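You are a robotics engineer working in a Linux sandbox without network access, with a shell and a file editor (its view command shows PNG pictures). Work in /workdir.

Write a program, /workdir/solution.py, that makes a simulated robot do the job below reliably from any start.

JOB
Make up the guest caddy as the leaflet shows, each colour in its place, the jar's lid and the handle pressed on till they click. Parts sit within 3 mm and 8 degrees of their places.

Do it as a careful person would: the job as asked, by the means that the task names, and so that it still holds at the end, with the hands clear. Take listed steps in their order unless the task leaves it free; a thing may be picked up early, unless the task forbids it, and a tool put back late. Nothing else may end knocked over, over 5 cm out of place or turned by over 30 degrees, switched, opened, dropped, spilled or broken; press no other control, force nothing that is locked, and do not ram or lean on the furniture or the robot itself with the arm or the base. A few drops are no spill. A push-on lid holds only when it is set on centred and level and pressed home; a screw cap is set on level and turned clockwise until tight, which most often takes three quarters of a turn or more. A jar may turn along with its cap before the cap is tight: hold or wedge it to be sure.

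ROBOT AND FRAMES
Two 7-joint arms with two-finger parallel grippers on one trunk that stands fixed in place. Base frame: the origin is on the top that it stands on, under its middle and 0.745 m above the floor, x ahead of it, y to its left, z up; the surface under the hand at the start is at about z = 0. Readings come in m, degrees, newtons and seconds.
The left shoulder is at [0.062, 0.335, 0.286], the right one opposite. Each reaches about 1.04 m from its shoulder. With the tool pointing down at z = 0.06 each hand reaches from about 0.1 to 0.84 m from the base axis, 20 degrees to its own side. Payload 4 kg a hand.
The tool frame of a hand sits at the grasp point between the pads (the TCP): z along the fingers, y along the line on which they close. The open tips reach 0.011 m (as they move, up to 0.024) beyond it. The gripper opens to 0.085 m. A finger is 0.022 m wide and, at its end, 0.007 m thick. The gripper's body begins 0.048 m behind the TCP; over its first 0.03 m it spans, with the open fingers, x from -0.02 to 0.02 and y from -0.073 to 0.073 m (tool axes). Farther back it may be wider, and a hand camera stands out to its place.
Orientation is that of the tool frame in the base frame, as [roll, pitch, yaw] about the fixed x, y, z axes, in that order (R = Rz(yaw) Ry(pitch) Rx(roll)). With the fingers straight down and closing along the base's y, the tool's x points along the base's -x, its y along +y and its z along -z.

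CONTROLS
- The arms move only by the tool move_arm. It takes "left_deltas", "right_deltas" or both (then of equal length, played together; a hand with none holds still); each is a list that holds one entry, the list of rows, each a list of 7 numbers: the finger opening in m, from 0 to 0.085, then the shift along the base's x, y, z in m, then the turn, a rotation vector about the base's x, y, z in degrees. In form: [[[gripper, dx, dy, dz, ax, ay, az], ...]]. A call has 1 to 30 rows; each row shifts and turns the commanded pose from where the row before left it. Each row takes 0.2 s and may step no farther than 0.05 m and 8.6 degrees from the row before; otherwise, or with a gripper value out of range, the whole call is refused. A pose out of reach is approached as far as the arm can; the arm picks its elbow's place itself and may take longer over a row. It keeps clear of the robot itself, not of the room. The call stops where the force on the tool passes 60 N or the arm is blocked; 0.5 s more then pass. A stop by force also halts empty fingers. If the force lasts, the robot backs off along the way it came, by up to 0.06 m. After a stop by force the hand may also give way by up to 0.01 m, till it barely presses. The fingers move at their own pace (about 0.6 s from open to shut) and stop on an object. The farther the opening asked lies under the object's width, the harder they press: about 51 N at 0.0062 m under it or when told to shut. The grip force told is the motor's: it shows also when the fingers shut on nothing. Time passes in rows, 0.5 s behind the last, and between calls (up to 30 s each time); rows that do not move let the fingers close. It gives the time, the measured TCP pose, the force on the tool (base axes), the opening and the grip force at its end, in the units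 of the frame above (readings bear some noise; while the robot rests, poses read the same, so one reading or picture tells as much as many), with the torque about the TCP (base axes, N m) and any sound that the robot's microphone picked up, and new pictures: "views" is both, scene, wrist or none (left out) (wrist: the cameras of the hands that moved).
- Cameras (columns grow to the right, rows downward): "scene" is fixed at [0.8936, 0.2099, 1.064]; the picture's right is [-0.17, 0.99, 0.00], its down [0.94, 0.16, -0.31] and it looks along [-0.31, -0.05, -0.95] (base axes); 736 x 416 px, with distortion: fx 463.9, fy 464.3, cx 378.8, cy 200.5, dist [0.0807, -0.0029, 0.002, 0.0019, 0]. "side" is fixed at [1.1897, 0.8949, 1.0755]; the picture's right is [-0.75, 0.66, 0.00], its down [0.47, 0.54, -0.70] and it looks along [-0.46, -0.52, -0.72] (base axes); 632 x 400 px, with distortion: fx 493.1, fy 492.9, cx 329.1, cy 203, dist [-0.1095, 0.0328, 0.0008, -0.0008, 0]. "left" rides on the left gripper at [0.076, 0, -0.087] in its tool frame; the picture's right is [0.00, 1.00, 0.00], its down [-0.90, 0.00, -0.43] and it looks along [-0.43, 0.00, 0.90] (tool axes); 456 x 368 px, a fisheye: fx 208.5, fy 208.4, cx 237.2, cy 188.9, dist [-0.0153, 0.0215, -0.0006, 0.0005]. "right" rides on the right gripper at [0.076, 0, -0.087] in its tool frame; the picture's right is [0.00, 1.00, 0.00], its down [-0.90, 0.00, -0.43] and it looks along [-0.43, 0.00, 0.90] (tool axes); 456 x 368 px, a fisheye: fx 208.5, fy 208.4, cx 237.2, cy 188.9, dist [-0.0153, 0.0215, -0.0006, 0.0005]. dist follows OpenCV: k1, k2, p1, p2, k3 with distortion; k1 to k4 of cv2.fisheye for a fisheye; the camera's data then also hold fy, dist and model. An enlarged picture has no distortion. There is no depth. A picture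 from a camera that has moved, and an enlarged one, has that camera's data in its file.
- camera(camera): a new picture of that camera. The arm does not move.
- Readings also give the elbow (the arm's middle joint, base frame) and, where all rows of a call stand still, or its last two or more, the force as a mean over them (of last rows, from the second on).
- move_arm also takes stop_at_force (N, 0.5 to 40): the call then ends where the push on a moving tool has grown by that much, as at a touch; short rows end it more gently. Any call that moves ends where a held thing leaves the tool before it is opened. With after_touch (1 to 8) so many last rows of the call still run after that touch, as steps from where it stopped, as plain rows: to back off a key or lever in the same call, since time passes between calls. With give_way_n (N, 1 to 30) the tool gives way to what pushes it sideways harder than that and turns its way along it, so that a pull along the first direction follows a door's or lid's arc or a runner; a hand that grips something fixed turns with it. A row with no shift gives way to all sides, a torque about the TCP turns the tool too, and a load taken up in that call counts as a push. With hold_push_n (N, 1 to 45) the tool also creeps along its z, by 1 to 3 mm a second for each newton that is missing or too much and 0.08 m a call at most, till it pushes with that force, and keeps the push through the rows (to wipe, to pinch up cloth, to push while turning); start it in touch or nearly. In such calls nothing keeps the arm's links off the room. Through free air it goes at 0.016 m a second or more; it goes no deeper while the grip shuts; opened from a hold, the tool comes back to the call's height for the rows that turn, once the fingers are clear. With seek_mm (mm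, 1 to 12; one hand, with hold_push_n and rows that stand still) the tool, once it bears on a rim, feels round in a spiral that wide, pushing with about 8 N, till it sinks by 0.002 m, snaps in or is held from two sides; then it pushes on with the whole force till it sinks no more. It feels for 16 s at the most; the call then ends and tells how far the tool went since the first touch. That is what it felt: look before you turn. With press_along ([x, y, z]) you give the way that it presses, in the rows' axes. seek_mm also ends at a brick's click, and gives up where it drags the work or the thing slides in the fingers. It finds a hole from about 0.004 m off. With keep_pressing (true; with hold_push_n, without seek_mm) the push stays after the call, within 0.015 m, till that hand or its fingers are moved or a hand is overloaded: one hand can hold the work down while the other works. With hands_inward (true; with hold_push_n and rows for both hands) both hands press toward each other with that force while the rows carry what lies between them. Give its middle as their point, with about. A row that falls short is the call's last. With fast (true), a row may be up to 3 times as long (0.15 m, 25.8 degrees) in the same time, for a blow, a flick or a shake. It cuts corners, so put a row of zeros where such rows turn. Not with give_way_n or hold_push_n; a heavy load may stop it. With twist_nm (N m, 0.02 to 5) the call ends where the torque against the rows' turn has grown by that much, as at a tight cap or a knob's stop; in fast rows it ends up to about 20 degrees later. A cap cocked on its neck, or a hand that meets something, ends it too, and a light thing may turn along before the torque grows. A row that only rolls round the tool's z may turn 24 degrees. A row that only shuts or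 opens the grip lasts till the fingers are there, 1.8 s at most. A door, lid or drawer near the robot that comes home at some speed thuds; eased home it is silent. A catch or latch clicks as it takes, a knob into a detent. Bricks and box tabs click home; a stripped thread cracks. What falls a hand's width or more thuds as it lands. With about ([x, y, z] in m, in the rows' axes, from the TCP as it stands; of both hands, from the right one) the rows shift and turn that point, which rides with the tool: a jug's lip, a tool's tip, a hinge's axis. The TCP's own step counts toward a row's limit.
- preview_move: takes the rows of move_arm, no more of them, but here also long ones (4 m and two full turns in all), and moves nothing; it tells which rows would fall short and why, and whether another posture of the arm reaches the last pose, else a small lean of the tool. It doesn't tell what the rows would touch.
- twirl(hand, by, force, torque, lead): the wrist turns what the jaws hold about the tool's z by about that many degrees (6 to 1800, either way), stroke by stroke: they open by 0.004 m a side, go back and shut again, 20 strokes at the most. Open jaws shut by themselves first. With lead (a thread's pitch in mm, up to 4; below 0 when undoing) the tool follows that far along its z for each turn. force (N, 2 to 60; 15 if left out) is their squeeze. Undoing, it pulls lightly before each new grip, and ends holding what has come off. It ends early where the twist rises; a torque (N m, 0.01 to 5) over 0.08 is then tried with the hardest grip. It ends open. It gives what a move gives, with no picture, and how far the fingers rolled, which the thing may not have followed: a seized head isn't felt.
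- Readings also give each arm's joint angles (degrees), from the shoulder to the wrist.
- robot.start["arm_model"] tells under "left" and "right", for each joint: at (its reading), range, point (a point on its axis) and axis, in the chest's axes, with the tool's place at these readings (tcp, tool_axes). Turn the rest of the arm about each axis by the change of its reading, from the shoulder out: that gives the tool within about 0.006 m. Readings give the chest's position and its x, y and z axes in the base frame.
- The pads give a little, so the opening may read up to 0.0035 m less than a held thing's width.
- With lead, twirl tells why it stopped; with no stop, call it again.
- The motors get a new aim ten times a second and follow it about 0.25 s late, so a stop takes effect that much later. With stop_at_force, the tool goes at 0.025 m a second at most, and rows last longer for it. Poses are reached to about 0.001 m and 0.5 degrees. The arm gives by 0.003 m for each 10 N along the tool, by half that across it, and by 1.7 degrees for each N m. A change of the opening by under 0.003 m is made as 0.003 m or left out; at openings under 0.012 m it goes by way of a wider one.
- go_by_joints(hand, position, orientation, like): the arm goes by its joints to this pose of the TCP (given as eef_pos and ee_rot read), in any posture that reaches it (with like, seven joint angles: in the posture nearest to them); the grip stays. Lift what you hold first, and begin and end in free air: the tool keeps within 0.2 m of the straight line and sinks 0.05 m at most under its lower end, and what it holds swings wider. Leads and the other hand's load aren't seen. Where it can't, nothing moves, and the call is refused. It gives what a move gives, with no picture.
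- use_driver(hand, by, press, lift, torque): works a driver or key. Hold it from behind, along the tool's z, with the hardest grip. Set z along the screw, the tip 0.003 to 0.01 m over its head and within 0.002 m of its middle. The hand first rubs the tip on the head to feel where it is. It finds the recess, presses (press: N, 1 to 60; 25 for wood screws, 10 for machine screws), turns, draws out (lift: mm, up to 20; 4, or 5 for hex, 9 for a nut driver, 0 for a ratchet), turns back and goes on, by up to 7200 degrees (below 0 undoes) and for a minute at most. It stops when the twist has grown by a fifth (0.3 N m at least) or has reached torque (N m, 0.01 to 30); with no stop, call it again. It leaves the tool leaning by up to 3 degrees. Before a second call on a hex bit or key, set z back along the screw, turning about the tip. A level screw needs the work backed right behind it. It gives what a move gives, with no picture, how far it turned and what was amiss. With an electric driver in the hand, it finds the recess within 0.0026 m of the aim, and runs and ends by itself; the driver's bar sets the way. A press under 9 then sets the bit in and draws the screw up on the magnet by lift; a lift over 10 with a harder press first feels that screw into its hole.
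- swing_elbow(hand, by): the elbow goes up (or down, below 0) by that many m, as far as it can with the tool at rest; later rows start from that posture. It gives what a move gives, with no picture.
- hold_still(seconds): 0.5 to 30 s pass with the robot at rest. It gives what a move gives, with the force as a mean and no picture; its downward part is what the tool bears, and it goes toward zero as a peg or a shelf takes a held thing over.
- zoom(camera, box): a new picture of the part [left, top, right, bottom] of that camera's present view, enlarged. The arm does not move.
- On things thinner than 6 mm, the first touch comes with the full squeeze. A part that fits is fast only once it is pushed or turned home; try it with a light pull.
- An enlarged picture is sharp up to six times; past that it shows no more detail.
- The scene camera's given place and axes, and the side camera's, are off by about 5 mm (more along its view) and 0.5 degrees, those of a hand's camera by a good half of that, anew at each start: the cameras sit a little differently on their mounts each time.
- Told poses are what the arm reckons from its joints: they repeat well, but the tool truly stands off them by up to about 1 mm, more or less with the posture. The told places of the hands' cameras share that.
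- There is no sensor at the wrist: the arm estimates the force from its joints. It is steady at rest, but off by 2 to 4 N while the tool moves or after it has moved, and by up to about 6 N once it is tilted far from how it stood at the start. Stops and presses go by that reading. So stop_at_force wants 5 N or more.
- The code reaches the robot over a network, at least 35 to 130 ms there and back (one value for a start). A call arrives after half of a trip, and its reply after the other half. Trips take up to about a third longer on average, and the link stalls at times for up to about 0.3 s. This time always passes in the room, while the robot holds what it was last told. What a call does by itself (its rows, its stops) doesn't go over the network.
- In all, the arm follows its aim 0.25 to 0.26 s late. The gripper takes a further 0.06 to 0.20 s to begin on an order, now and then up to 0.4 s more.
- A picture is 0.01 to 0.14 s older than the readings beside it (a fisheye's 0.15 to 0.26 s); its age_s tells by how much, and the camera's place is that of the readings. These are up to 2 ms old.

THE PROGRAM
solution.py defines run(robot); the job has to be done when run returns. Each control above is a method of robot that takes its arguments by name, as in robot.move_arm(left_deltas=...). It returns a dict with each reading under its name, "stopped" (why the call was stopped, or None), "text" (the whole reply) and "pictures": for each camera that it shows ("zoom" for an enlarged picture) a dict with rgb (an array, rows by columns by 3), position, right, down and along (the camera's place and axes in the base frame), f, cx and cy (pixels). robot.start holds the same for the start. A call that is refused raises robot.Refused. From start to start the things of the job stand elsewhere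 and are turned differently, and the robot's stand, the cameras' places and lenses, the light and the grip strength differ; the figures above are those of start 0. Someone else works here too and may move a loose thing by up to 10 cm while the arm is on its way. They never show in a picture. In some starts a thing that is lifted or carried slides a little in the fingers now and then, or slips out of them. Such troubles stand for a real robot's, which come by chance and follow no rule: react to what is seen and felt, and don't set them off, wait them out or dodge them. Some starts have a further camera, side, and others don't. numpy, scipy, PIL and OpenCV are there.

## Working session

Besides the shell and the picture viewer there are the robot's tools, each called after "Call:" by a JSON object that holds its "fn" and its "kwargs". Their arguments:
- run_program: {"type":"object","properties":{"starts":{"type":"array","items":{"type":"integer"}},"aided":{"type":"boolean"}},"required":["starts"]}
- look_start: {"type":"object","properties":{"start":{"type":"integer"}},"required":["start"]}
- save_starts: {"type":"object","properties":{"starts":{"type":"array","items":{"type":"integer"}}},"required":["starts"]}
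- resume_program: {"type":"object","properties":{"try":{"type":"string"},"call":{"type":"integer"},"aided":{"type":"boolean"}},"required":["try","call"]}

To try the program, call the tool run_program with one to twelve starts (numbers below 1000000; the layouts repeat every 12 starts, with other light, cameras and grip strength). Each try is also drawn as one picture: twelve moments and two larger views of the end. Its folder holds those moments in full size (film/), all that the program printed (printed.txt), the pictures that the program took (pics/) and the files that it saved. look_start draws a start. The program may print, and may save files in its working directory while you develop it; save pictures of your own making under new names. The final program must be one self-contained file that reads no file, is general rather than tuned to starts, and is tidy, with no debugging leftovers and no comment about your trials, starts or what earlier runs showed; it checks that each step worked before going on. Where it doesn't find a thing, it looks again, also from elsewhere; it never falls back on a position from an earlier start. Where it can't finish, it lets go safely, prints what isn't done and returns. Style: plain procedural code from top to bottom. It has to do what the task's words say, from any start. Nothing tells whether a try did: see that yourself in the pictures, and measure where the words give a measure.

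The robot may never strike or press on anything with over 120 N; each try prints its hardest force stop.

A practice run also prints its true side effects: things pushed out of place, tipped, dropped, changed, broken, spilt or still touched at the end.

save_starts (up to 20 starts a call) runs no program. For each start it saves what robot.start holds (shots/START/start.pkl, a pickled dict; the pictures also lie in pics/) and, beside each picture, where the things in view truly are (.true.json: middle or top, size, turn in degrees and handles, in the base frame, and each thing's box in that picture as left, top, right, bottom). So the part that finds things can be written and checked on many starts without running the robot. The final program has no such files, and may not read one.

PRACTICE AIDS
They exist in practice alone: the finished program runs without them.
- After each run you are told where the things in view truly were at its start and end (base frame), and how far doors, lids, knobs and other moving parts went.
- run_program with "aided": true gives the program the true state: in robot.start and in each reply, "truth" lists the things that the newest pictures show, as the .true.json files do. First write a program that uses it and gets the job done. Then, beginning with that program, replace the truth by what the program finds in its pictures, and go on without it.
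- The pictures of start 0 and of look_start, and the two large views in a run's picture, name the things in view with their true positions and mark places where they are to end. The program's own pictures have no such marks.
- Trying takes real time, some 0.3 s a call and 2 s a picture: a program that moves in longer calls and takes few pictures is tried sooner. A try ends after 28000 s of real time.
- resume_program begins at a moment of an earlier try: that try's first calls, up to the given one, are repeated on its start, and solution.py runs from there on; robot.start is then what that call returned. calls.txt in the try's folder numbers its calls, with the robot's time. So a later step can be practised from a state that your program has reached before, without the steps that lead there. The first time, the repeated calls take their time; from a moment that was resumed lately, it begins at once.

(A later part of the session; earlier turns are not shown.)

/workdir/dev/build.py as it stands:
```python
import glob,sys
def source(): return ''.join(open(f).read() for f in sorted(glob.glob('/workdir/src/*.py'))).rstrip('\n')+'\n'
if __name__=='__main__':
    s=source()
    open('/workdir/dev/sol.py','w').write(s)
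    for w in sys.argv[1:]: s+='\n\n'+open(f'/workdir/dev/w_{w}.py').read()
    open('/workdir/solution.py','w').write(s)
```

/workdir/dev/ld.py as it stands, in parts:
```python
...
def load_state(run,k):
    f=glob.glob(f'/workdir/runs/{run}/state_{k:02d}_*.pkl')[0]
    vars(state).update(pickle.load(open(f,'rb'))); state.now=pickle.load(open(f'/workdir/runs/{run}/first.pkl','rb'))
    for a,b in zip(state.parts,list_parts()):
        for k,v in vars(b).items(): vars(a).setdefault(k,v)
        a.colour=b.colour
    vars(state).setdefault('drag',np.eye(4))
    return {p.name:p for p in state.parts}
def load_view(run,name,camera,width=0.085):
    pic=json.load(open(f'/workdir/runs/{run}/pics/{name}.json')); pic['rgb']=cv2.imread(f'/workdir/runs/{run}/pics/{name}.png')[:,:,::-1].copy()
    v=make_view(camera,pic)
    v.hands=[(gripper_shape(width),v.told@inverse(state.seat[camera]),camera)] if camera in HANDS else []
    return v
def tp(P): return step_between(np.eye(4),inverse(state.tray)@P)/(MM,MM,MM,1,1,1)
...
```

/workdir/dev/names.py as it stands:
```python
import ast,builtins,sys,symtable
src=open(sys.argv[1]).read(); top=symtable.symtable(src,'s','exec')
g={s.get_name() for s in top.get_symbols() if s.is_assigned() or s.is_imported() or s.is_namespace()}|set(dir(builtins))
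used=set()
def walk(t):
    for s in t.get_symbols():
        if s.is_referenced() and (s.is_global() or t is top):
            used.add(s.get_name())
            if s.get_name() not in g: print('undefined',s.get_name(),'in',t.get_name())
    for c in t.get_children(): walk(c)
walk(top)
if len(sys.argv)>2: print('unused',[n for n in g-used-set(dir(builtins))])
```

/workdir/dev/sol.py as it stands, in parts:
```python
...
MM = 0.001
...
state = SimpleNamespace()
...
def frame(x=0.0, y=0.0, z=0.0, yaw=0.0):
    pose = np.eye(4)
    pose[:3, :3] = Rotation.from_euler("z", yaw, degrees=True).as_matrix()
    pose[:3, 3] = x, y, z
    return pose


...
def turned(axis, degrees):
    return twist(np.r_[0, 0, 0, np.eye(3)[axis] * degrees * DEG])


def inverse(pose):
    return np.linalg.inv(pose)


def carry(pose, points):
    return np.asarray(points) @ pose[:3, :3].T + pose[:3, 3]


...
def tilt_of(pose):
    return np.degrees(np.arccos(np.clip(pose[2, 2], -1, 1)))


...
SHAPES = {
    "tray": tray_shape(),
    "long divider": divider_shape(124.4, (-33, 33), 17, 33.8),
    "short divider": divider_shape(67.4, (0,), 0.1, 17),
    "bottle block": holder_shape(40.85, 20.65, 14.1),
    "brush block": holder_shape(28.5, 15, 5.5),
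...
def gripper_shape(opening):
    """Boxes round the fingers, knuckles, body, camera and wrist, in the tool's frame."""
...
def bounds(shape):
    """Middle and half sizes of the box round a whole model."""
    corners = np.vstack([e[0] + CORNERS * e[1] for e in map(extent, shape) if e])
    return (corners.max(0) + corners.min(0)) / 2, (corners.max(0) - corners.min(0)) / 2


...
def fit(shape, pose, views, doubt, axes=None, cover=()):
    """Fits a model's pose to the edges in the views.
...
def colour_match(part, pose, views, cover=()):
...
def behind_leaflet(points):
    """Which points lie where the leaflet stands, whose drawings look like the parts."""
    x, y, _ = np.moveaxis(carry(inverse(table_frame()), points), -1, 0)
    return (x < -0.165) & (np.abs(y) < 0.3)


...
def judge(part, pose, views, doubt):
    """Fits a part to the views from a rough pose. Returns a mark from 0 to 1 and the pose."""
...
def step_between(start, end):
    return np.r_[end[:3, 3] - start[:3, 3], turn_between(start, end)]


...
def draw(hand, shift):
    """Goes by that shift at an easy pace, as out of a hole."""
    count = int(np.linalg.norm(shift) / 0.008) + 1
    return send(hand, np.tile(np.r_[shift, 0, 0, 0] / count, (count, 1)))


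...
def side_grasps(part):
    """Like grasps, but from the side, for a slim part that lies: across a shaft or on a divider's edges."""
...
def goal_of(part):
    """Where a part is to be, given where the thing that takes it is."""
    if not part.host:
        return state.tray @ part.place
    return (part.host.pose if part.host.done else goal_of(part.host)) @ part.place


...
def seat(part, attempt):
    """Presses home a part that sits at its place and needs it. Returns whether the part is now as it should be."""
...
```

```bash
cd /workdir/dev; sed -n 28,136p ../src/25_find.py; sed -n 214,217p ../src/25_find.py; grep -c "mat?" ../runs/03[68]_*/log.txt | grep -v ":0"
```

```text
# Colours as logarithms against the mat's: red over green, blue over green, brightness.
PAINTS = {
    "pine": (0.22, -0.25, 0.42), "bamboo": (0.33, -0.41, 0.3), "brown": (0.34, -0.12, -0.25),
    "slate": (0.06, 0.1, -0.3), "white": (0.09, 0.05, 0.7), "lavender": (0.24, 0.32, 0.7),
    "green": (-0.38, -0.34, 0.03), "yellow": (0.22, -0.7, 0.3), "blue": (-0.29, 0.46, 0.08),
    "pink": (0.5, 0.21, 0.42), "teal": (-0.52, 0.03, -0.05), "red": (0.92, -0.07, -0.15),
    "orange": (0.48, -0.56, 0.3), "mint": (-0.08, -0.03, 0.55), "speckled": (0.09, 0.04, 0.33),
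}
GREY = np.array([0.08, 0.05])

# The piece of a model that carries its colour, where that is not the first one.
PAINTED = {"brush": rod((0, 0, 84), 4.2, 58), "soap": block((0, 0, 11), (19, 30, 9)),
           "bottle": rod((0, 0, 42), 12.5, 40)}

ROUND = ("bottle", "jar", "lid")

# Marks from which a fit counts as a sighting, and as beyond doubt.
SEEN, SURE = 0.6, 0.82

# The ways in which a part can rest; the first is upright.
ATTITUDES = {"box": [np.eye(4), turned(0, 90), turned(1, 90)],
             **dict.fromkeys(("bottle", "brush", "jar"), [np.eye(4), turned(0, 90)]),
             **dict.fromkeys(("long divider", "short divider", "handle"), [np.eye(4), turned(1, 90)]),
             **dict.fromkeys(("lid", "soap"), [np.eye(4)])}
TABLE = (-0.26, -0.5), (0.19, 0.5)


def tints(soft):
    level = 2 * np.log(soft)
    return np.stack([level[..., 0] - level[..., 1], level[..., 2] - level[..., 1], level.mean(-1)], -1)


def note_mat_colour(view):
    points = carry(state.tray, [(x, y, 0) for x in (-0.1, -0.088, 0.088, 0.1) for y in np.linspace(-0.11, 0.11, 12)])
    points = points[in_sight(view, points, [(SHAPES["tray"], state.tray)])]
    if len(points):
        state.mat_tints.setdefault(view.camera, []).extend(tints(pixels_at(view, view.soft, points[None]))[0])


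def paint_match(soft, mat, colour):
    """How like that colour the picture's values are, from 0 to 1. Paint may look paler, most of all where it glares."""
    paint, tint = np.array(PAINTS[colour]), tints(soft) - mat
    hue, chroma = paint[:2] - GREY, tint[..., :2] - GREY
    vivid = np.hypot(*hue)
    glare = np.clip((soft.max(-1) - 232) / 10, 0, 1)
    if vivid < 0.1 or colour == "mint":
        spread = (0.035, 0.045, 0.4) if colour == "mint" else (0.065, 0.065, 0.4)
        bleached = np.clip((soft.min(-1) - 232) / 20, 0, 1)[..., None]
        return np.exp(-0.5 * (((tint - paint + bleached * (mat + paint) * (1, 1, 0)) / spread) ** 2).sum(-1))
    share, across = chroma @ hue / vivid ** 2, chroma @ (-hue[1], hue[0]) / vivid
    pale = (share - 1) / (0.25 + 0.03 / vivid + 0.25 * glare * (share < 1))
    miss = pale ** 2 + (across / (0.05 + 0.08 * vivid + 0.06 * glare)) ** 2 + ((tint[..., 2] - paint[2]) / (0.4 + 0.2 * vivid)) ** 2
    return np.exp(-0.5 * miss) * np.clip(share / 0.15 - 0.8, 0, 1)


def likeness(view, points, colour):
    """How like that colour the view is at the points."""
    alike = paint_match(pixels_at(view, view.soft, points), np.median(state.mat_tints[view.camera], 0), colour)
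    if colour == "speckled":
        nearby = [pixels_at(view, view.soft, points + step)[..., 1] for step in CORNERS * (1.5 * MM, 1.5 * MM, 0.5 * MM)]
        alike *= np.minimum(np.std(nearby, 0) / 4, 1)
    return alike


def paint_of(part, pose=None):
    """The piece of a part's model that shows its colour, and that colour. An upright jar is known by what is in it."""
    if part.kind == "jar" and pose is not None and tilt_of(pose) < 30:
        return rod((0, 0, 55), 22, 2), "speckled"
    return PAINTED.get(part.kind, SHAPES[part.kind][0]), part.colour


def colour_match(part, pose, views, cover=()):
    piece, colour = paint_of(part, pose)
    middle, half = extent(piece)
    points = carry(pose, middle + np.random.default_rng(0).uniform(-0.7, 0.7, (150, 3)) * half)
    cover = [*cover, (SHAPES["brush"][2:], pose)] if part.kind == "brush" else cover
    found = np.concatenate([likeness(view, points[None], colour)[0][in_sight(view, points, cover)] for view in views])
    return found.mean() if len(found) > 20 else 0.0


def ground_under(point):
    x, y, _ = carry(inverse(state.tray), point)
    if abs(x) < 0.064 and abs(y) < 0.121:
        return MAT_Z + (FLOOR - 1) * MM
    return MAT_Z if -0.143 < x < 0.154 and abs(y) < 0.409 else 0.0


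def table_frame():
    """The tray's frame as it was before any dragging of the mat."""
    return inverse(state.drag) @ state.tray


def behind_leaflet(points):
    """Which points lie where the leaflet stands, whose drawings look like the parts."""
    x, y, _ = np.moveaxis(carry(inverse(table_frame()), points), -1, 0)
    return (x < -0.165) & (np.abs(y) < 0.3)


def lowest(shape, pose):
    """The height of a model's lowest point."""
    up, lows = np.abs(pose[2, :3]), []
    for piece in filter(extent, shape):
        middle, half = extent(piece)
        drops = up * half
        if piece[0] in ("rod", "drum"):
            drops = drops[piece[4]], np.linalg.norm(np.delete(drops, piece[4]))
        lows.append(carry(pose, middle)[2] - sum(drops))
    return min(lows)

def models_near(pose, without):
    return [model for model in standing_models(without) if np.linalg.norm(model[1][:2, 3] - pose[:2, 3]) < 0.2]
```

```bash
cd /workdir/dev && cat > t41.py <<'EOF'
from ld import *
P=load_state('048_start72',18)
for p in state.parts[:-1]:
    p.pose=goal_of(p); p.done=True
R='047_start72'; ims=[]; h=P['handle']; shape=SHAPES['handle']
for rn,ln in (('1194','1198'),('1240','1245'),('1331','1335'),('1377','1382'),('1423','1427'),('1504','1508')):
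    vr=load_view(R,rn+'_zoom','right',.008); giver=vr.told@inverse(state.seat['right'])
    v=load_view(R,ln+'_zoom','left',.031); taker=v.told@inverse(state.seat['left'])
    v.hands.append((gripper_shape(.008),giver,'right'))
    cands=[giver@inverse(g) for g,w,r in side_grasps(h)]
    cands=[c for c in cands if tilt_of(c)<30]
    c=min(cands,key=lambda c:np.linalg.norm(carry(inverse(taker),carry(c,(0,0,.126)))[:2]))
    bar=c@frame(z=.126); h.pose=c; h.hand='right'
    fs=[fit(shape,bar@turned(1,r)@inverse(bar)@c,[v],(6,6,6,4,7,4),bar) for r in range(-30,31,10)]
    pose,s=max(fs,key=lambda f:f[1])
    print(ln,np.round([f[1] for f in fs],2),step_between(np.eye(4),inverse(bar)@pose@inverse(c)@bar)/(MM,MM,MM,1,1,1),'colour',colour_match(h,pose,[v]),'judge',judge(h,pose,[v],(6,6,4,3,3,15))[0],'behind',behind_leaflet(carry(pose,bounds(shape)[0])),tp(pose))
    ims.append(cv2.resize(dbg.draw(sol,v,[(shape,pose)],1),(456,456)))
cv2.imwrite('a.png',np.vstack([np.hstack(ims[:3]),np.hstack(ims[3:])])[:,:,::-1])
EOF
python3 t41.py
```

```text
1198 [0.76 0.74 0.69 0.94 0.84 0.74 0.75] [-0.46  2.59 -0.54 -0.21 -1.7   0.44] colour 0.8716644459352995 judge 0.0 behind True [-202.01  -69.08  223.39    1.33   -1.99   90.91]
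1245 [0.76 0.69 0.72 0.92 0.9  0.74 0.65] [ 4.73  1.9  -1.38  0.17 -1.37 -3.07] colour 0.8656880434546539 judge 0.0 behind True [-200.88  -64.7   222.97    0.93   -1.61   87.09]
1335 [0.7  0.69 0.66 0.84 0.82 0.83 0.69] [-1.07  1.43  0.58 -0.02  5.55  2.38] colour 0.8814950334582591 judge 0.0 behind True [-225.54  -85.05  224.87   -4.14    3.5    92.52]
1382 [0.68 0.75 0.88 0.8  0.69 0.74 0.62] [ 2.41  2.08 -0.9  -0.07 -8.65 -2.38] colour 0.8448849423582181 judge 0.0 behind True [-199.46  -85.33  223.08   -5.19    3.71   88.02]
1427 [0.7  0.67 0.58 0.79 0.84 0.66 0.61] [ 7.74 -1.11 -2.01 -0.1   9.91 -3.79] colour 0.8776202679949445 judge 0.0 behind True [-198.83  -88.75  223.45   -8.78    7.98   86.1 ]
1508 [0.88 0.89 0.93 0.95 0.77 0.71 0.69] [ 1.53 -1.48 -0.92 -0.7  -0.77 -2.17] colour 0.8994522162370617 judge 0.9487179487179487 behind False [-28.76 -76.29 222.69  -1.55  -0.05 -91.93]
```

View /workdir/dev/a.png

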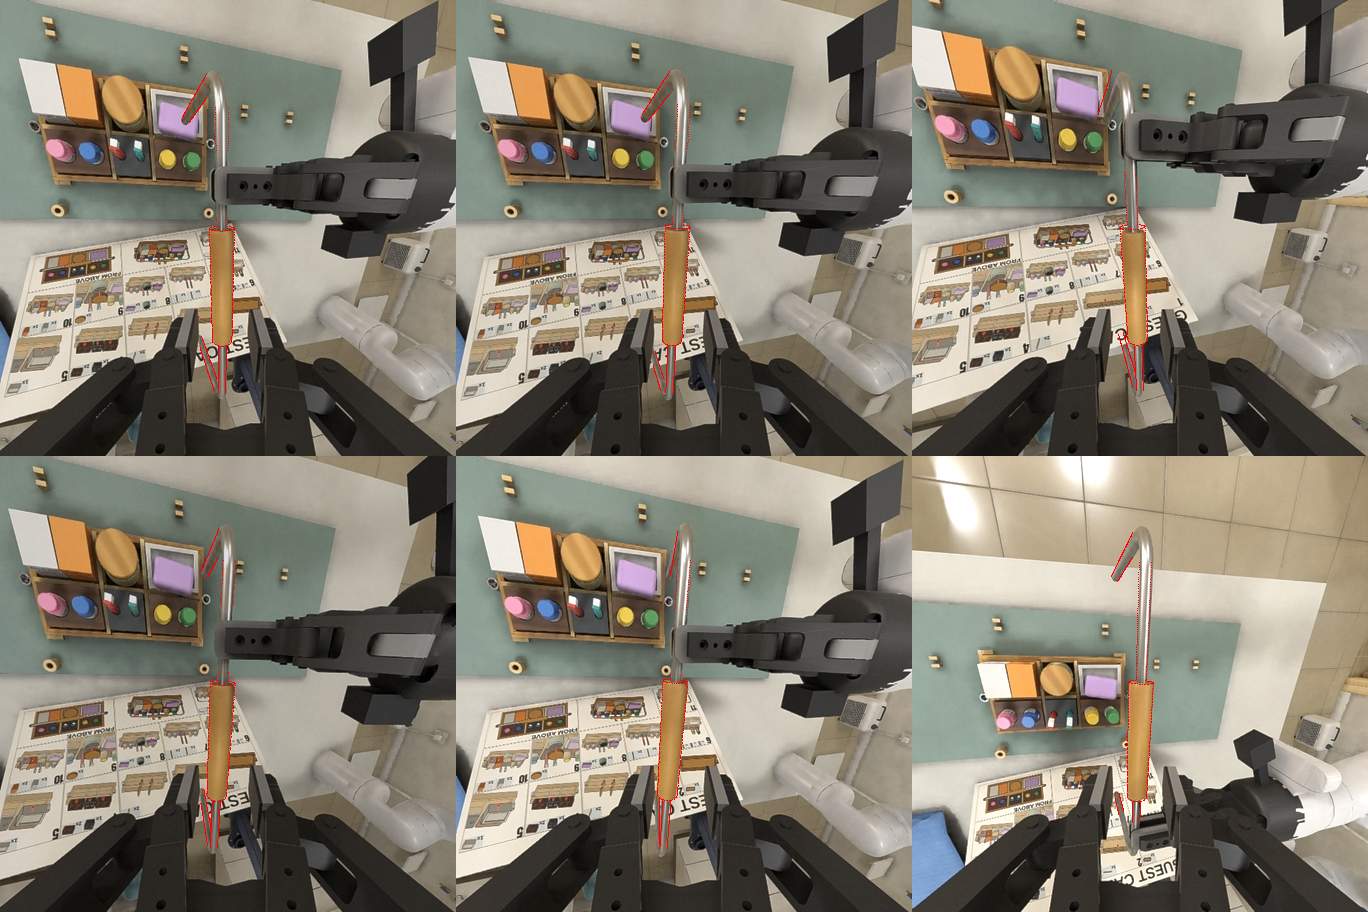

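```bash
cd /workdir && cat dev/ed.py; python3 - <<'EOF'
import glob,re,numpy as np
S=[];over=[]
for f in glob.glob('runs/03[68]_*/log.txt'):
    last=None
    for l in open(f):
        m=re.match(r'\[(\d+)\]\s+fit \d+ measure_hosts tray ([\d.]+)',l)
        if m:
            if last==m[1]: S[-1]=max(S[-1],float(m[2]))
            else: S.append(float(m[2]))
            last=m[1]
        if ' over ' in l and 'plan' not in l: over.append(l.split()[-1])
S=np.array(S); print(len(S),np.percentile(S,[0,0.5,1,2,5,10,25,50]),(S<.82).mean(),(S<.75).mean()); print(len(over),over.count('False'))
EOF
```

```text
import os
def path(f):
    f=f if "." in f else f+".py"
    return _path(f)
def _path(f): return '/workdir/'+f if os.path.exists('/workdir/'+f) else '/workdir/src/'+f
def sub(f,a,b,n=1):
    f=path(f); s=open(f).read(); assert a in s,(f,a); open(f,'w').write(s.replace(a,b) if n==0 else s.replace(a,b,n))
def cut(f,a,b,new):
    f=path(f); s=open(f).read(); i=s.index(a); j=s.index(b,i) if b else len(s); open(f,'w').write(s[:i]+new+s[j:])
518 [0.72   0.7834 0.8117 0.82   0.84   0.86   0.88   0.91  ] 0.011583011583011582 0.0019305019305019305
120 0
```

```bash
cd /workdir && ls && ls src dev | head -120 && cp dev/final_047.py solution.py && wc -l src/* && cat dev/ed.py && cat dev/mk.sh
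```

```text
dev
pics
runs
shots
solution.py
src
start0
dev:
C.pkl
__pycache__
a.png
a0.png
a1.png
a11.png
a2.png
a3.png
a4.png
a5.png
a6.png
a7.png
a8.png
a9.png
b.png
ba.pkl
ba.py
base.py
build.py
c.png
col.pkl
colconf.py
colrows.pkl
colstat.py
d.png
dbg.py
e.png
e1.py
ed.py
ends.py
f.png
final.py
final_047.py
fits.py
geo.py
ld.py
lid.py
m1.py
m2.py
m3.py
m4.py
mk.sh
mont.py
names.py
o1.txt
o2.txt
p1.txt
p2.txt
parts0.pkl
parts1.pkl
parts11.pkl
parts2.pkl
parts3.pkl
parts4.pkl
parts5.pkl
parts6.pkl
parts7.pkl
parts8.pkl
parts9.pkl
poses0.pkl
poses1.pkl
poses11.pkl
poses2.pkl
poses3.pkl
poses4.pkl
poses5.pkl
poses6.pkl
poses7.pkl
poses8.pkl
poses9.pkl
res.sh
rf.py
seq.py
slips.py
sm.py
sol.py
src_bak1
src_bak10
src_bak11
src_bak2
src_bak3
src_bak4
src_bak5
src_bak6
src_bak7
src_bak8
src_bak9
st.py
sv.py
t1.py
t10.py
t11.py
t12.py
t13.py
t14.py
t15.py
t16.py
t17.py
t18.py
t19.py
t2.py
t20.py
t21.py
t22.py
t23.py
t24.py
t25.py
t26.py
t27.py
t28.py
t29.py
t3.py
t30.py
t31.py
t32.py
t33.py
t34.py
t35.py
t36.py
   298 src/10_shapes.py
   194 src/20_vision.py
   422 src/25_find.py
   333 src/30_motion.py
   456 src/40_plan.py
   203 src/45_look.py
   400 src/50_job.py
  2306 total
import os
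def path(f):
    f=f if "." in f else f+".py"
    return _path(f)
def _path(f): return '/workdir/'+f if os.path.exists('/workdir/'+f) else '/workdir/src/'+f
def sub(f,a,b,n=1):
    f=path(f); s=open(f).read(); assert a in s,(f,a); open(f,'w').write(s.replace(a,b) if n==0 else s.replace(a,b,n))
def cut(f,a,b,new):
    f=path(f); s=open(f).read(); i=s.index(a); j=s.index(b,i) if b else len(s); open(f,'w').write(s[:i]+new+s[j:])
#!/bin/bash
# mk.sh [python statements appended]; env W = extra wrappers
cd /workdir; python3 dev/build.py log $W; for a in "$@"; do echo "$a" >> solution.py; done; python3 dev/names.py solution.py
```

```bash
cd /workdir && cat src/50_job*
```

```text
# ---------------------------------------------------------------- taking and putting

# How far the jaws are told to close under the width of the parts that bear no hard grip (mm).
SQUEEZE = {"soap": 2, "bottle": 3.5}
# How far above its place a part's underside is when it is just clear of what takes it (mm).
ENTRY = {"long divider": 26, "short divider": 34, "bottle block": 34, "brush block": 34, "dish": 34, "bottle": 44,
         "brush": 44, "jar": 44, "lid": 8, "soap": 6, "carton": 70, "handle": 28}
# How far under its place a part is told to go, where that differs from a light touch (mm).
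BEYOND = {"handle": 8, "lid": 0.3, "carton": -0.6}
CLICKS = ("lid", "handle")
TRIES = 24


def overhang(part, tool, opening):
    """How far the part reaches up between the fingers, from their tips."""
    return tip_of(opening) - carry(inverse(tool) @ part.pose, frame_points(SHAPES[part.kind]))[:, 2].min()


def feels(hand, part):
    return width_of(hand) > 2.5 * MM and state.now[hand + "_finger_force"] > (0.8 if part.kind == "carton" else 3)


def close_on(hand, part, width):
    """Shuts the jaws on the part, and farther if it is not felt. Returns whether it is felt.

    A carton would give under the jaws' full drive. They close on it a little farther each time, till it is just held.
    """
    frail = part.kind == "carton"
    for under in np.arange(0.7, 4, 0.15) if frail else SQUEEZE.get(part.kind, 7) + np.arange(0, width / MM, 6):
        if frail:
            set_opening(hand, width + 4 * MM)
        set_opening(hand, width - under * MM)
        note('grip', width_of(hand) / MM, state.now[hand + '_finger_force'], under)
        if feels(hand, part) and state.now[hand + "_finger_force"] > 2.3:
            return True
    return False


def grip(plan):
    """Measures the part from close by and shuts the jaws on it. Returns whether the hand has it."""
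    hand, part = plan.hand, plan.part
    use(hand)
    planned = part.pose @ plan.grasp
    over = overhang(part, planned, plan.width)
    state.opening[hand] = plan.opening
    travel(hand, backed(planned, over + 0.035))
    pause(hand)
    moved = not part.hand and notice_moves(part)
    doubts = (6, 6, 3, 1.5, 1.5, 25 if part.kind == "brush" else 4), (25, 25, 4, 3, 3, 20)
    if not (look_at_offered(part) if part.hand else look_closely(part, *doubts)):
        return False
    if part.stand is not None and np.linalg.norm((part.pose - part.stand)[:3, 3]) < 0.006 and tilt_of(part.pose) < 3:
        part.stand = frame(*part.pose[:2, 3], MAT_Z, yaw_of(part.pose))
    grasp = part.pose @ plan.grasp
    if moved or np.abs(step_between(planned, grasp) / (4 * MM, 4 * MM, 4 * MM, 4, 4, 4)).max() > 1:
        return False
    follow(hand, [backed(grasp, over + 0.008)])
    if not settle(hand, backed(grasp, over + 0.008), 0.4):
        part.failed.append((hand, grasp))
        return False
    creep(hand, grasp[:3, 3] - tool_pose(hand)[:3, 3], 7)
    miss = step_between(np.eye(4), inverse(grasp) @ tool_pose(hand))
    felt = miss[2] > -2.5 * MM and close_on(hand, part, plan.width)
    if not felt or plan.purpose != "salvage" and not -4.5 * MM < width_of(hand) - plan.width < 1.5 * MM:
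        part.failed.append((hand, grasp))
        set_opening(hand, plan.opening)
        draw(hand, -(over + 0.02) * grasp[:3, 2])
        part.sure = False
        return False
    part.hand, part.width = hand, width_of(hand) if plan.purpose == "salvage" else plan.width
    part.in_hand = inverse(plan.grasp @ stepped(np.eye(4), miss * (1, 0, 1, 0, 1, 0)))
    part.pose = tool_pose(hand) @ part.in_hand
    return True


def still_held(part):
    """Whether the hand still has the part; if not, it is taken to lie somewhere under the hand."""
    if part.hand and not feels(part.hand, part):
        part.pose, part.hand, part.sure = tool_pose(part.hand) @ part.in_hand, None, False
        note('LOST', part.name, step_between(np.eye(4), inverse(state.tray) @ part.pose) / (MM, MM, MM, 1, 1, 1))
    return part.hand is not None


def let_go(part, slide=0.0):
    """Opens the jaws, draws the hand off the part and measures where that has come to stand."""
    hand, tool = part.hand, tool_pose(part.hand)
    part.pose, part.hand = raised(tool @ part.in_hand, -slide), None
    set_opening(hand, release_opening(part.width))
    draw(hand, -(overhang(part, tool, part.width) + slide + 0.03) * tool[:3, 2])
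    pause(hand)
    look_after(part, (1.2, 1.2, 1.2, 1, 1, 1), (4, 4, 8, 3, 3, 4))


def put(plan):
    """Brings the held part over the plan's goal, lines it up by sight and lowers it. It stays in the hand if that fails."""
    hand, part, goal, final = plan.hand, plan.part, plan.goal, plan.purpose == "place"
    turn = inverse(goal_of(part)) @ goal
    entry = ENTRY[part.kind] * MM if final else 0.03 if part.stand is not None else 0.008
    travel(hand, raised(goal @ inverse(part.in_hand), entry + 0.022))
    for attempt in range(3):
        pause(hand)
        if not still_held(part) or measure_in_hand(part) > 14:
            return
        if final:
            measure_hosts(part)
            goal = (np.eye(4) if attempt else centring(part)) @ goal_of(part) @ turn
        tool = goal @ inverse(part.in_hand)
        slide = plan.slide and max(0, (goal @ plan.grasp - tool)[2, 3] + plan.slide)
        beyond = BEYOND.get(part.kind, max(0, 1.8 - slide / MM)) * MM - slide
        if not settle(hand, raised(tool, entry + 0.008), 0.25 if entry > 0.01 or final else 0.8):
            part.failed.append((hand, tool))
            return
        creep(hand, -UP * (tool_pose(hand)[2, 3] - tool[2, 3] + beyond), 7 if final else 5)
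        short = tool_pose(hand)[2, 3] - tool[2, 3] - slide
        if final and "divider" in part.kind and 0.8 * MM < short < 16.3 * MM:
            note('put', part.name, 'short', short / MM)
            creep(hand, -UP * (short + 5 * MM), 16)
            short = np.clip(tool_pose(hand)[2, 3] - tool[2, 3], -MM, 0)
        note('put', part.name, 'short', short / MM, 'slide', slide / MM, 'off', step_between(tool, tool_pose(hand)) / (MM, MM, MM, 1, 1, 1), state.now[hand + '_force'])
        if not still_held(part):
            return
        if -6 * MM < short < (9 if part.kind in CLICKS or attempt or not final else 5) * MM:
            return let_go(part, slide)
        draw(hand, UP * (entry + 0.015 - slide - short))


def put_aside(part):
    """Gets the held part out of the hand: upright on a rest if it can, else as it hangs, down onto free mat."""
    hand = part.hand
    for _ in range(2):
        way = SimpleNamespace(part=part, pose=tool_pose(hand) @ part.in_hand, hand=hand, grasp=inverse(part.in_hand),
                              width=part.width, rank=0, taking=10)
        plan = first_plan(rest_plan([way], rest) for rest in rests(part))
        if plan:
            put(plan)
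        if not part.hand:
            return
    tools = [pointing_down(*spot_[:2, 3], 0.16, bearing(hand, spot_[:3, 3]) - 180) for spot_ in free_spots(part)]
    tools = [tool for tool in tools if reaches(hand, tool)]
    if tools:
        travel(hand, tools[0])
    creep(hand, -UP * min(0.3, tool_pose(hand)[2, 3] - MAT_Z - tip_of(part.width) - 2 * MM), 5)
    let_go(part)


def hand_over(part, inward):
    """Holds the part out upright for the other hand, which takes it from above. Returns that hand's plan, or None."""
    giver, taker = part.hand, other_hand(part.hand)
    pause(giver)
    measure_in_hand(part)
    way = offering_way(giver, part, inverse(part.in_hand), inward)
    if not way:
        return None
    travel(giver, way[0])
    follow(giver, way[1:])
    pause(giver)
    if still_held(part):
        measure_in_hand(part)
        part.pose = tool_pose(giver) @ part.in_hand
    for _ in range(4):
        if not still_held(part):
            break
        use(taker)
        plan = taking_over_plan(part)
        note('plan over', plan and (plan.purpose, plan.merit, plan.grasp[:3, 3]))
        if plan and grip(plan):
            set_opening(giver, width_of(giver) + 0.02)
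            draw(giver, -0.05 * way[-1][:3, 2])
            backs = np.linspace((0, 0.1, 0), (0, 0.2, 0.06), len(way)) * (1, np.sign(SHOULDER[giver][1]), 1)
            follow(giver, [frame(*back) @ pose for back, pose in zip(backs, way[::-1])])
            state.working = giver
            use(taker)
            return plan
        part.in_hand = inverse(tool_pose(giver)) @ part.pose
    if state.working == taker:
        travel(taker, parking_pose(taker))
    state.working = giver
    follow(giver, way[::-1])
    return None


def nudge(plan):
    """Sets the shut fingers down behind the plan's part and pushes it along."""
    hand = plan.hand
    use(hand)
    state.opening[hand] = 0
    travel(hand, raised(plan.tool, 0.05))
    settle(hand, raised(plan.tool, 0.04), 0.6)
    creep(hand, plan.tool[:3, 3] - tool_pose(hand)[:3, 3], 6)
    if at_pose(hand, plan.tool, 2.5):
        creep(hand, plan.push, 8)
        draw(hand, -0.06 * plan.push)
        plan.part.pose = plan.goal
    draw(hand, 0.07 * UP)
    plan.part.sure = False


def carry_out(plan):
    """Takes the plan's part and puts it where the plan says. The hand is empty afterward."""
    part = plan.part
    if plan.purpose == "nudge":
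        return nudge(plan)
    if not grip(plan):
        return
    state.clicks = 0
    part.visited.append(part.pose)
    draw(plan.hand, 0.04 * UP)
    if still_held(part) and plan.purpose == "offer":
        plan = hand_over(part, plan.inward)
    if still_held(part) and plan:
        put(plan)
    if still_held(part):
        put_aside(part)


def press_home(part):
    """Presses on the part's middle with shut fingers, harder and harder, till it clicks or bottoms out.

    The arm yields outward as it pushes, so each step takes that back, and it leaves the way it came.
    Returns how far above its place the part was felt to stand at the end.
    """
    hand = state.working
    height = sum(bounds(SHAPES[part.kind]))[2]
    top = carry(part.pose, (0, 0, height))
    tool = pointing_down(*top[:2], top[2] + tip_of(0), yaw_of(tool_pose(hand)))
    state.opening[hand] = 0
    follow(hand, [raised(tool, 0.03)])
    pause(hand)
    settle(hand, raised(tool, 0.008), 0.5)
    idle = np.array(state.now[hand + "_force"])
    creep(hand, -0.012 * UP, 5)
    outward = np.array([np.cos(bearing(hand, top) * DEG), np.sin(bearing(hand, top) * DEG)])
    steps = []
    while len(steps) < 22:
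        force = state.now[hand + "_force"] - idle
        note('press', force, step_between(tool, tool_pose(hand)) / (MM, MM, MM, 1, 1, 1), state.clicks)
        if force[2] > (30 if part.kind not in CLICKS else 8 if state.clicks else 52):
            break
        back = top[:2] - tool_pose(hand)[:2, 3] + 0.15 * MM * force[:2] - 0.8 * MM * outward
        steps.append(np.r_[np.clip(back, -2.5 * MM, 2.5 * MM), -2.2 * MM, 0, 0, 0])
        if send(hand, [steps[-1], np.zeros(6)]):
            break
    proud = carry(tool_pose(hand), (0, 0, tip_of(0)))[2] - height - goal_of(part)[2, 3]
    note('felt proud', proud / MM)
    send(hand, [-step for step in steps[::-1]] + [np.r_[0.005 * UP, 0, 0, 0]] * 5)
    set_opening(hand, OPEN)
    return proud


def seat(part, attempt):
    """Presses home a part that sits at its place and needs it. Returns whether the part is now as it should be."""
    if part.kind in CLICKS or "divider" in part.kind:
        if not in_place(part, 8 if part.kind in CLICKS else 16, 3.2):
            return False
        proud = press_home(part)
        if state.clicks if part.kind in CLICKS else proud < 2 * MM:
            return True
        look_after(part, (3, 3, 4, 2, 2, 1), (3, 3, 16, 4, 4, 1))
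        return False
    if part.kind == "soap":
        return in_place(part, 5, 3.5) and off_centre(part) < 1.4 + 0.2 * attempt and in_place(part, 5, 3)
    return in_place(part, 5)


def do_step(part):
    """Puts one part in its place; where it takes that, by way of a rest or after clearing a neighbour."""
    baffled = 0
    for attempt in range(TRIES):
        for other in state.parts:
            if not other.sure or other is part and part.pose is None:
                find_again(other)
        if part.pose is None:
            raise Stuck(f"the {part.name} was not found")
        if not seat(part, attempt):
            if not part.sure:
                continue
            plan = next_plan(part)
            if not plan:
                baffled += 1
                if baffled > 3:
                    raise Stuck(f"there is no way to take the {part.name}")
                part.failed, part.sure = [], False
                continue
            note('plan', plan.part.name, plan.purpose, plan.hand, *map(vars(plan).get, ('width', 'opening', 'merit')))
            carry_out(plan)
            continue
        goal = goal_of(part)
        askew = 0 if part.kind in ROUND else (yaw_of(part.pose) - yaw_of(goal) + 90) % 180 - 90
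        note('PLACE', part.name, True, step_between(goal, part.pose)[:3] / MM, 'in tray', (inverse(state.tray) @ part.pose)[:3, 3] / MM)
        part.pose = frame(*part.pose[:2, 3], goal[2, 3], yaw_of(goal) + askew)
        part.done = part.sure = True
        return
    raise Stuck(f"the {part.name} does not go into its place")


# ---------------------------------------------------------------- the job

def list_parts():
    """The parts in the leaflet's order, each with its place in the tray or in the part that takes it."""
    parts = {}
    for name, kind, colour, host, x, y, z, yaw in (
            ("long divider", "long divider", "pine", None, 0, 0, FLOOR, 0),
            ("left short divider", "short divider", "pine", None, 0, -33, FLOOR, 90),
            ("right short divider", "short divider", "pine", None, 0, 33, FLOOR, 90),
            ("left bottle block", "bottle block", "brown", None, -33.5, -78.5, FLOOR, 0),
            ("right bottle block", "bottle block", "brown", None, -33.5, 78.5, FLOOR, 0),
            ("toothbrush block", "brush block", "slate", None, -33.5, 0, FLOOR, 0),
            ("soap dish", "dish", "white", None, 33.5, -78.5, FLOOR, 0),
            ("green bottle", "bottle", "green", "left bottle block", 0, -20.55, 0, 0),
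            ("yellow bottle", "bottle", "yellow", "left bottle block", 0, 20.55, 0, 0),
            ("blue bottle", "bottle", "blue", "right bottle block", 0, -20.55, 0, 0),
            ("pink bottle", "bottle", "pink", "right bottle block", 0, 20.55, 0, 0),
            ("teal toothbrush", "brush", "teal", "toothbrush block", 0, -15, 0, 0),
            ("red toothbrush", "brush", "red", "toothbrush block", 0, 15, 0, 0),
            ("jar", "jar", "mint", None, 33.5, 0, FLOOR, 0),
            ("soap", "soap", "lavender", "soap dish", 0, 0, 38, 0),
            ("jar's lid", "lid", "bamboo", "jar", 0, 0, 52.3, 0),
            ("orange carton", "carton", "orange", None, 33.5, 57.8, FLOOR, 0),
            ("white carton", "carton", "white", None, 33.5, 99.2, FLOOR, 0),
            ("handle", "handle", "bamboo", None, 0, 0, 8, 0)):
        parts[name] = SimpleNamespace(name=name, kind=kind, colour=colour, host=parts.get(host), pose=None, stand=None,
                                      hand=None, sure=True, done=False, failed=[], visited=[],
                                      place=frame(x * MM, y * MM, z * MM, yaw))
    return list(parts.values())


def begin(robot):
    state.robot, state.now, state.working, state.clicks = robot, dict(robot.start), None, 0
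    state.opening = {hand: OPEN for hand in HANDS}
    state.mount = {camera: np.eye(4) for camera in robot.start["pictures"]}
    state.seat = {hand: inverse(tool_pose(hand)) @ told_pose(robot.start["pictures"][hand]) for hand in HANDS}
    state.mat_tints, state.least_height, state.drag = {}, 0.16, np.eye(4)
    state.parts = list_parts()


def survey():
    """Parks the hands, finds the tray, trues the cameras on it and finds the parts."""
    for hand in HANDS:
        unwind(hand)
    state.tray = spot_tray(look("scene"))[0]
    seen = see_tray("scene")[0]
    state.tray = frame(*seen[:2, 3], MAT_Z, yaw_of(seen))
    for hand in HANDS[::-1]:
        use(hand)
        if not any(true_hand_camera(hand) for _ in range(3)):
            raise Stuck("the tray was not found")
    use(None)
    if not any(true_fixed_camera("scene") for _ in range(3)):
        raise Stuck("the scene camera does not show the tray")
    views = far_views(*TABLE)
    for part in state.parts[-1:] + state.parts[:-1]:
        mark, pose = search(part, views, *TABLE)
        part.pose = pose if mark > SEEN else None
        note('found', part.name, mark, part.pose is not None and (inverse(state.tray) @ part.pose)[:3, 3] / MM)
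    for part in state.parts:
        if part.pose is None:
            find_again(part)
    for kind in ("short divider", "bottle block"):
        first, second = [part for part in state.parts if part.kind == kind]
        if first.pose is not None and second.pose is not None and (inverse(state.tray) @ (first.pose - second.pose))[1, 3] > 0:
            first.pose, second.pose = second.pose, first.pose
    for part in state.parts:
        if part.kind in STANDS and part.pose is not None and tilt_of(part.pose) < 10:
            part.stand = frame(*part.pose[:2, 3], MAT_Z, yaw_of(part.pose))
    state.least_height = MAT_Z + 0.02


def look_over():
    """Looks again at the parts that a knock could have shifted in their places, and marks those to be done again."""
    for part in state.parts:
        if part.done and part.kind in ("brush", "soap", "carton"):
            if not look_closely(part, (2, 2, 2, 2, 2, 3), (6, 6, 6, 8, 8, 20)):
                find_again(part)
            part.done = in_place(part, 5, 3.2)
            note('over', part.name, part.done)


def run(robot):
    begin(robot)
    try:
        survey()
        for part in state.parts[:-1]:
            do_step(part)
        use(placing_hand(state.parts[-1]))
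        view_from_above(state.tray[:3, 3], 0.15, -180, 0.03)
        look_over()
        for part in state.parts:
            if not part.done:
                do_step(part)
    except (Stuck, robot.Refused) as trouble:
        print("Stopped:", trouble)
        print("Not done:", ", ".join(part.name for part in state.parts if not part.done))
    for part in filter(None, map(load_of, HANDS)):
        with suppress(Stuck, robot.Refused):
            use(part.hand)
            put_aside(part)
    with suppress(Stuck, robot.Refused):
        use(None)
```

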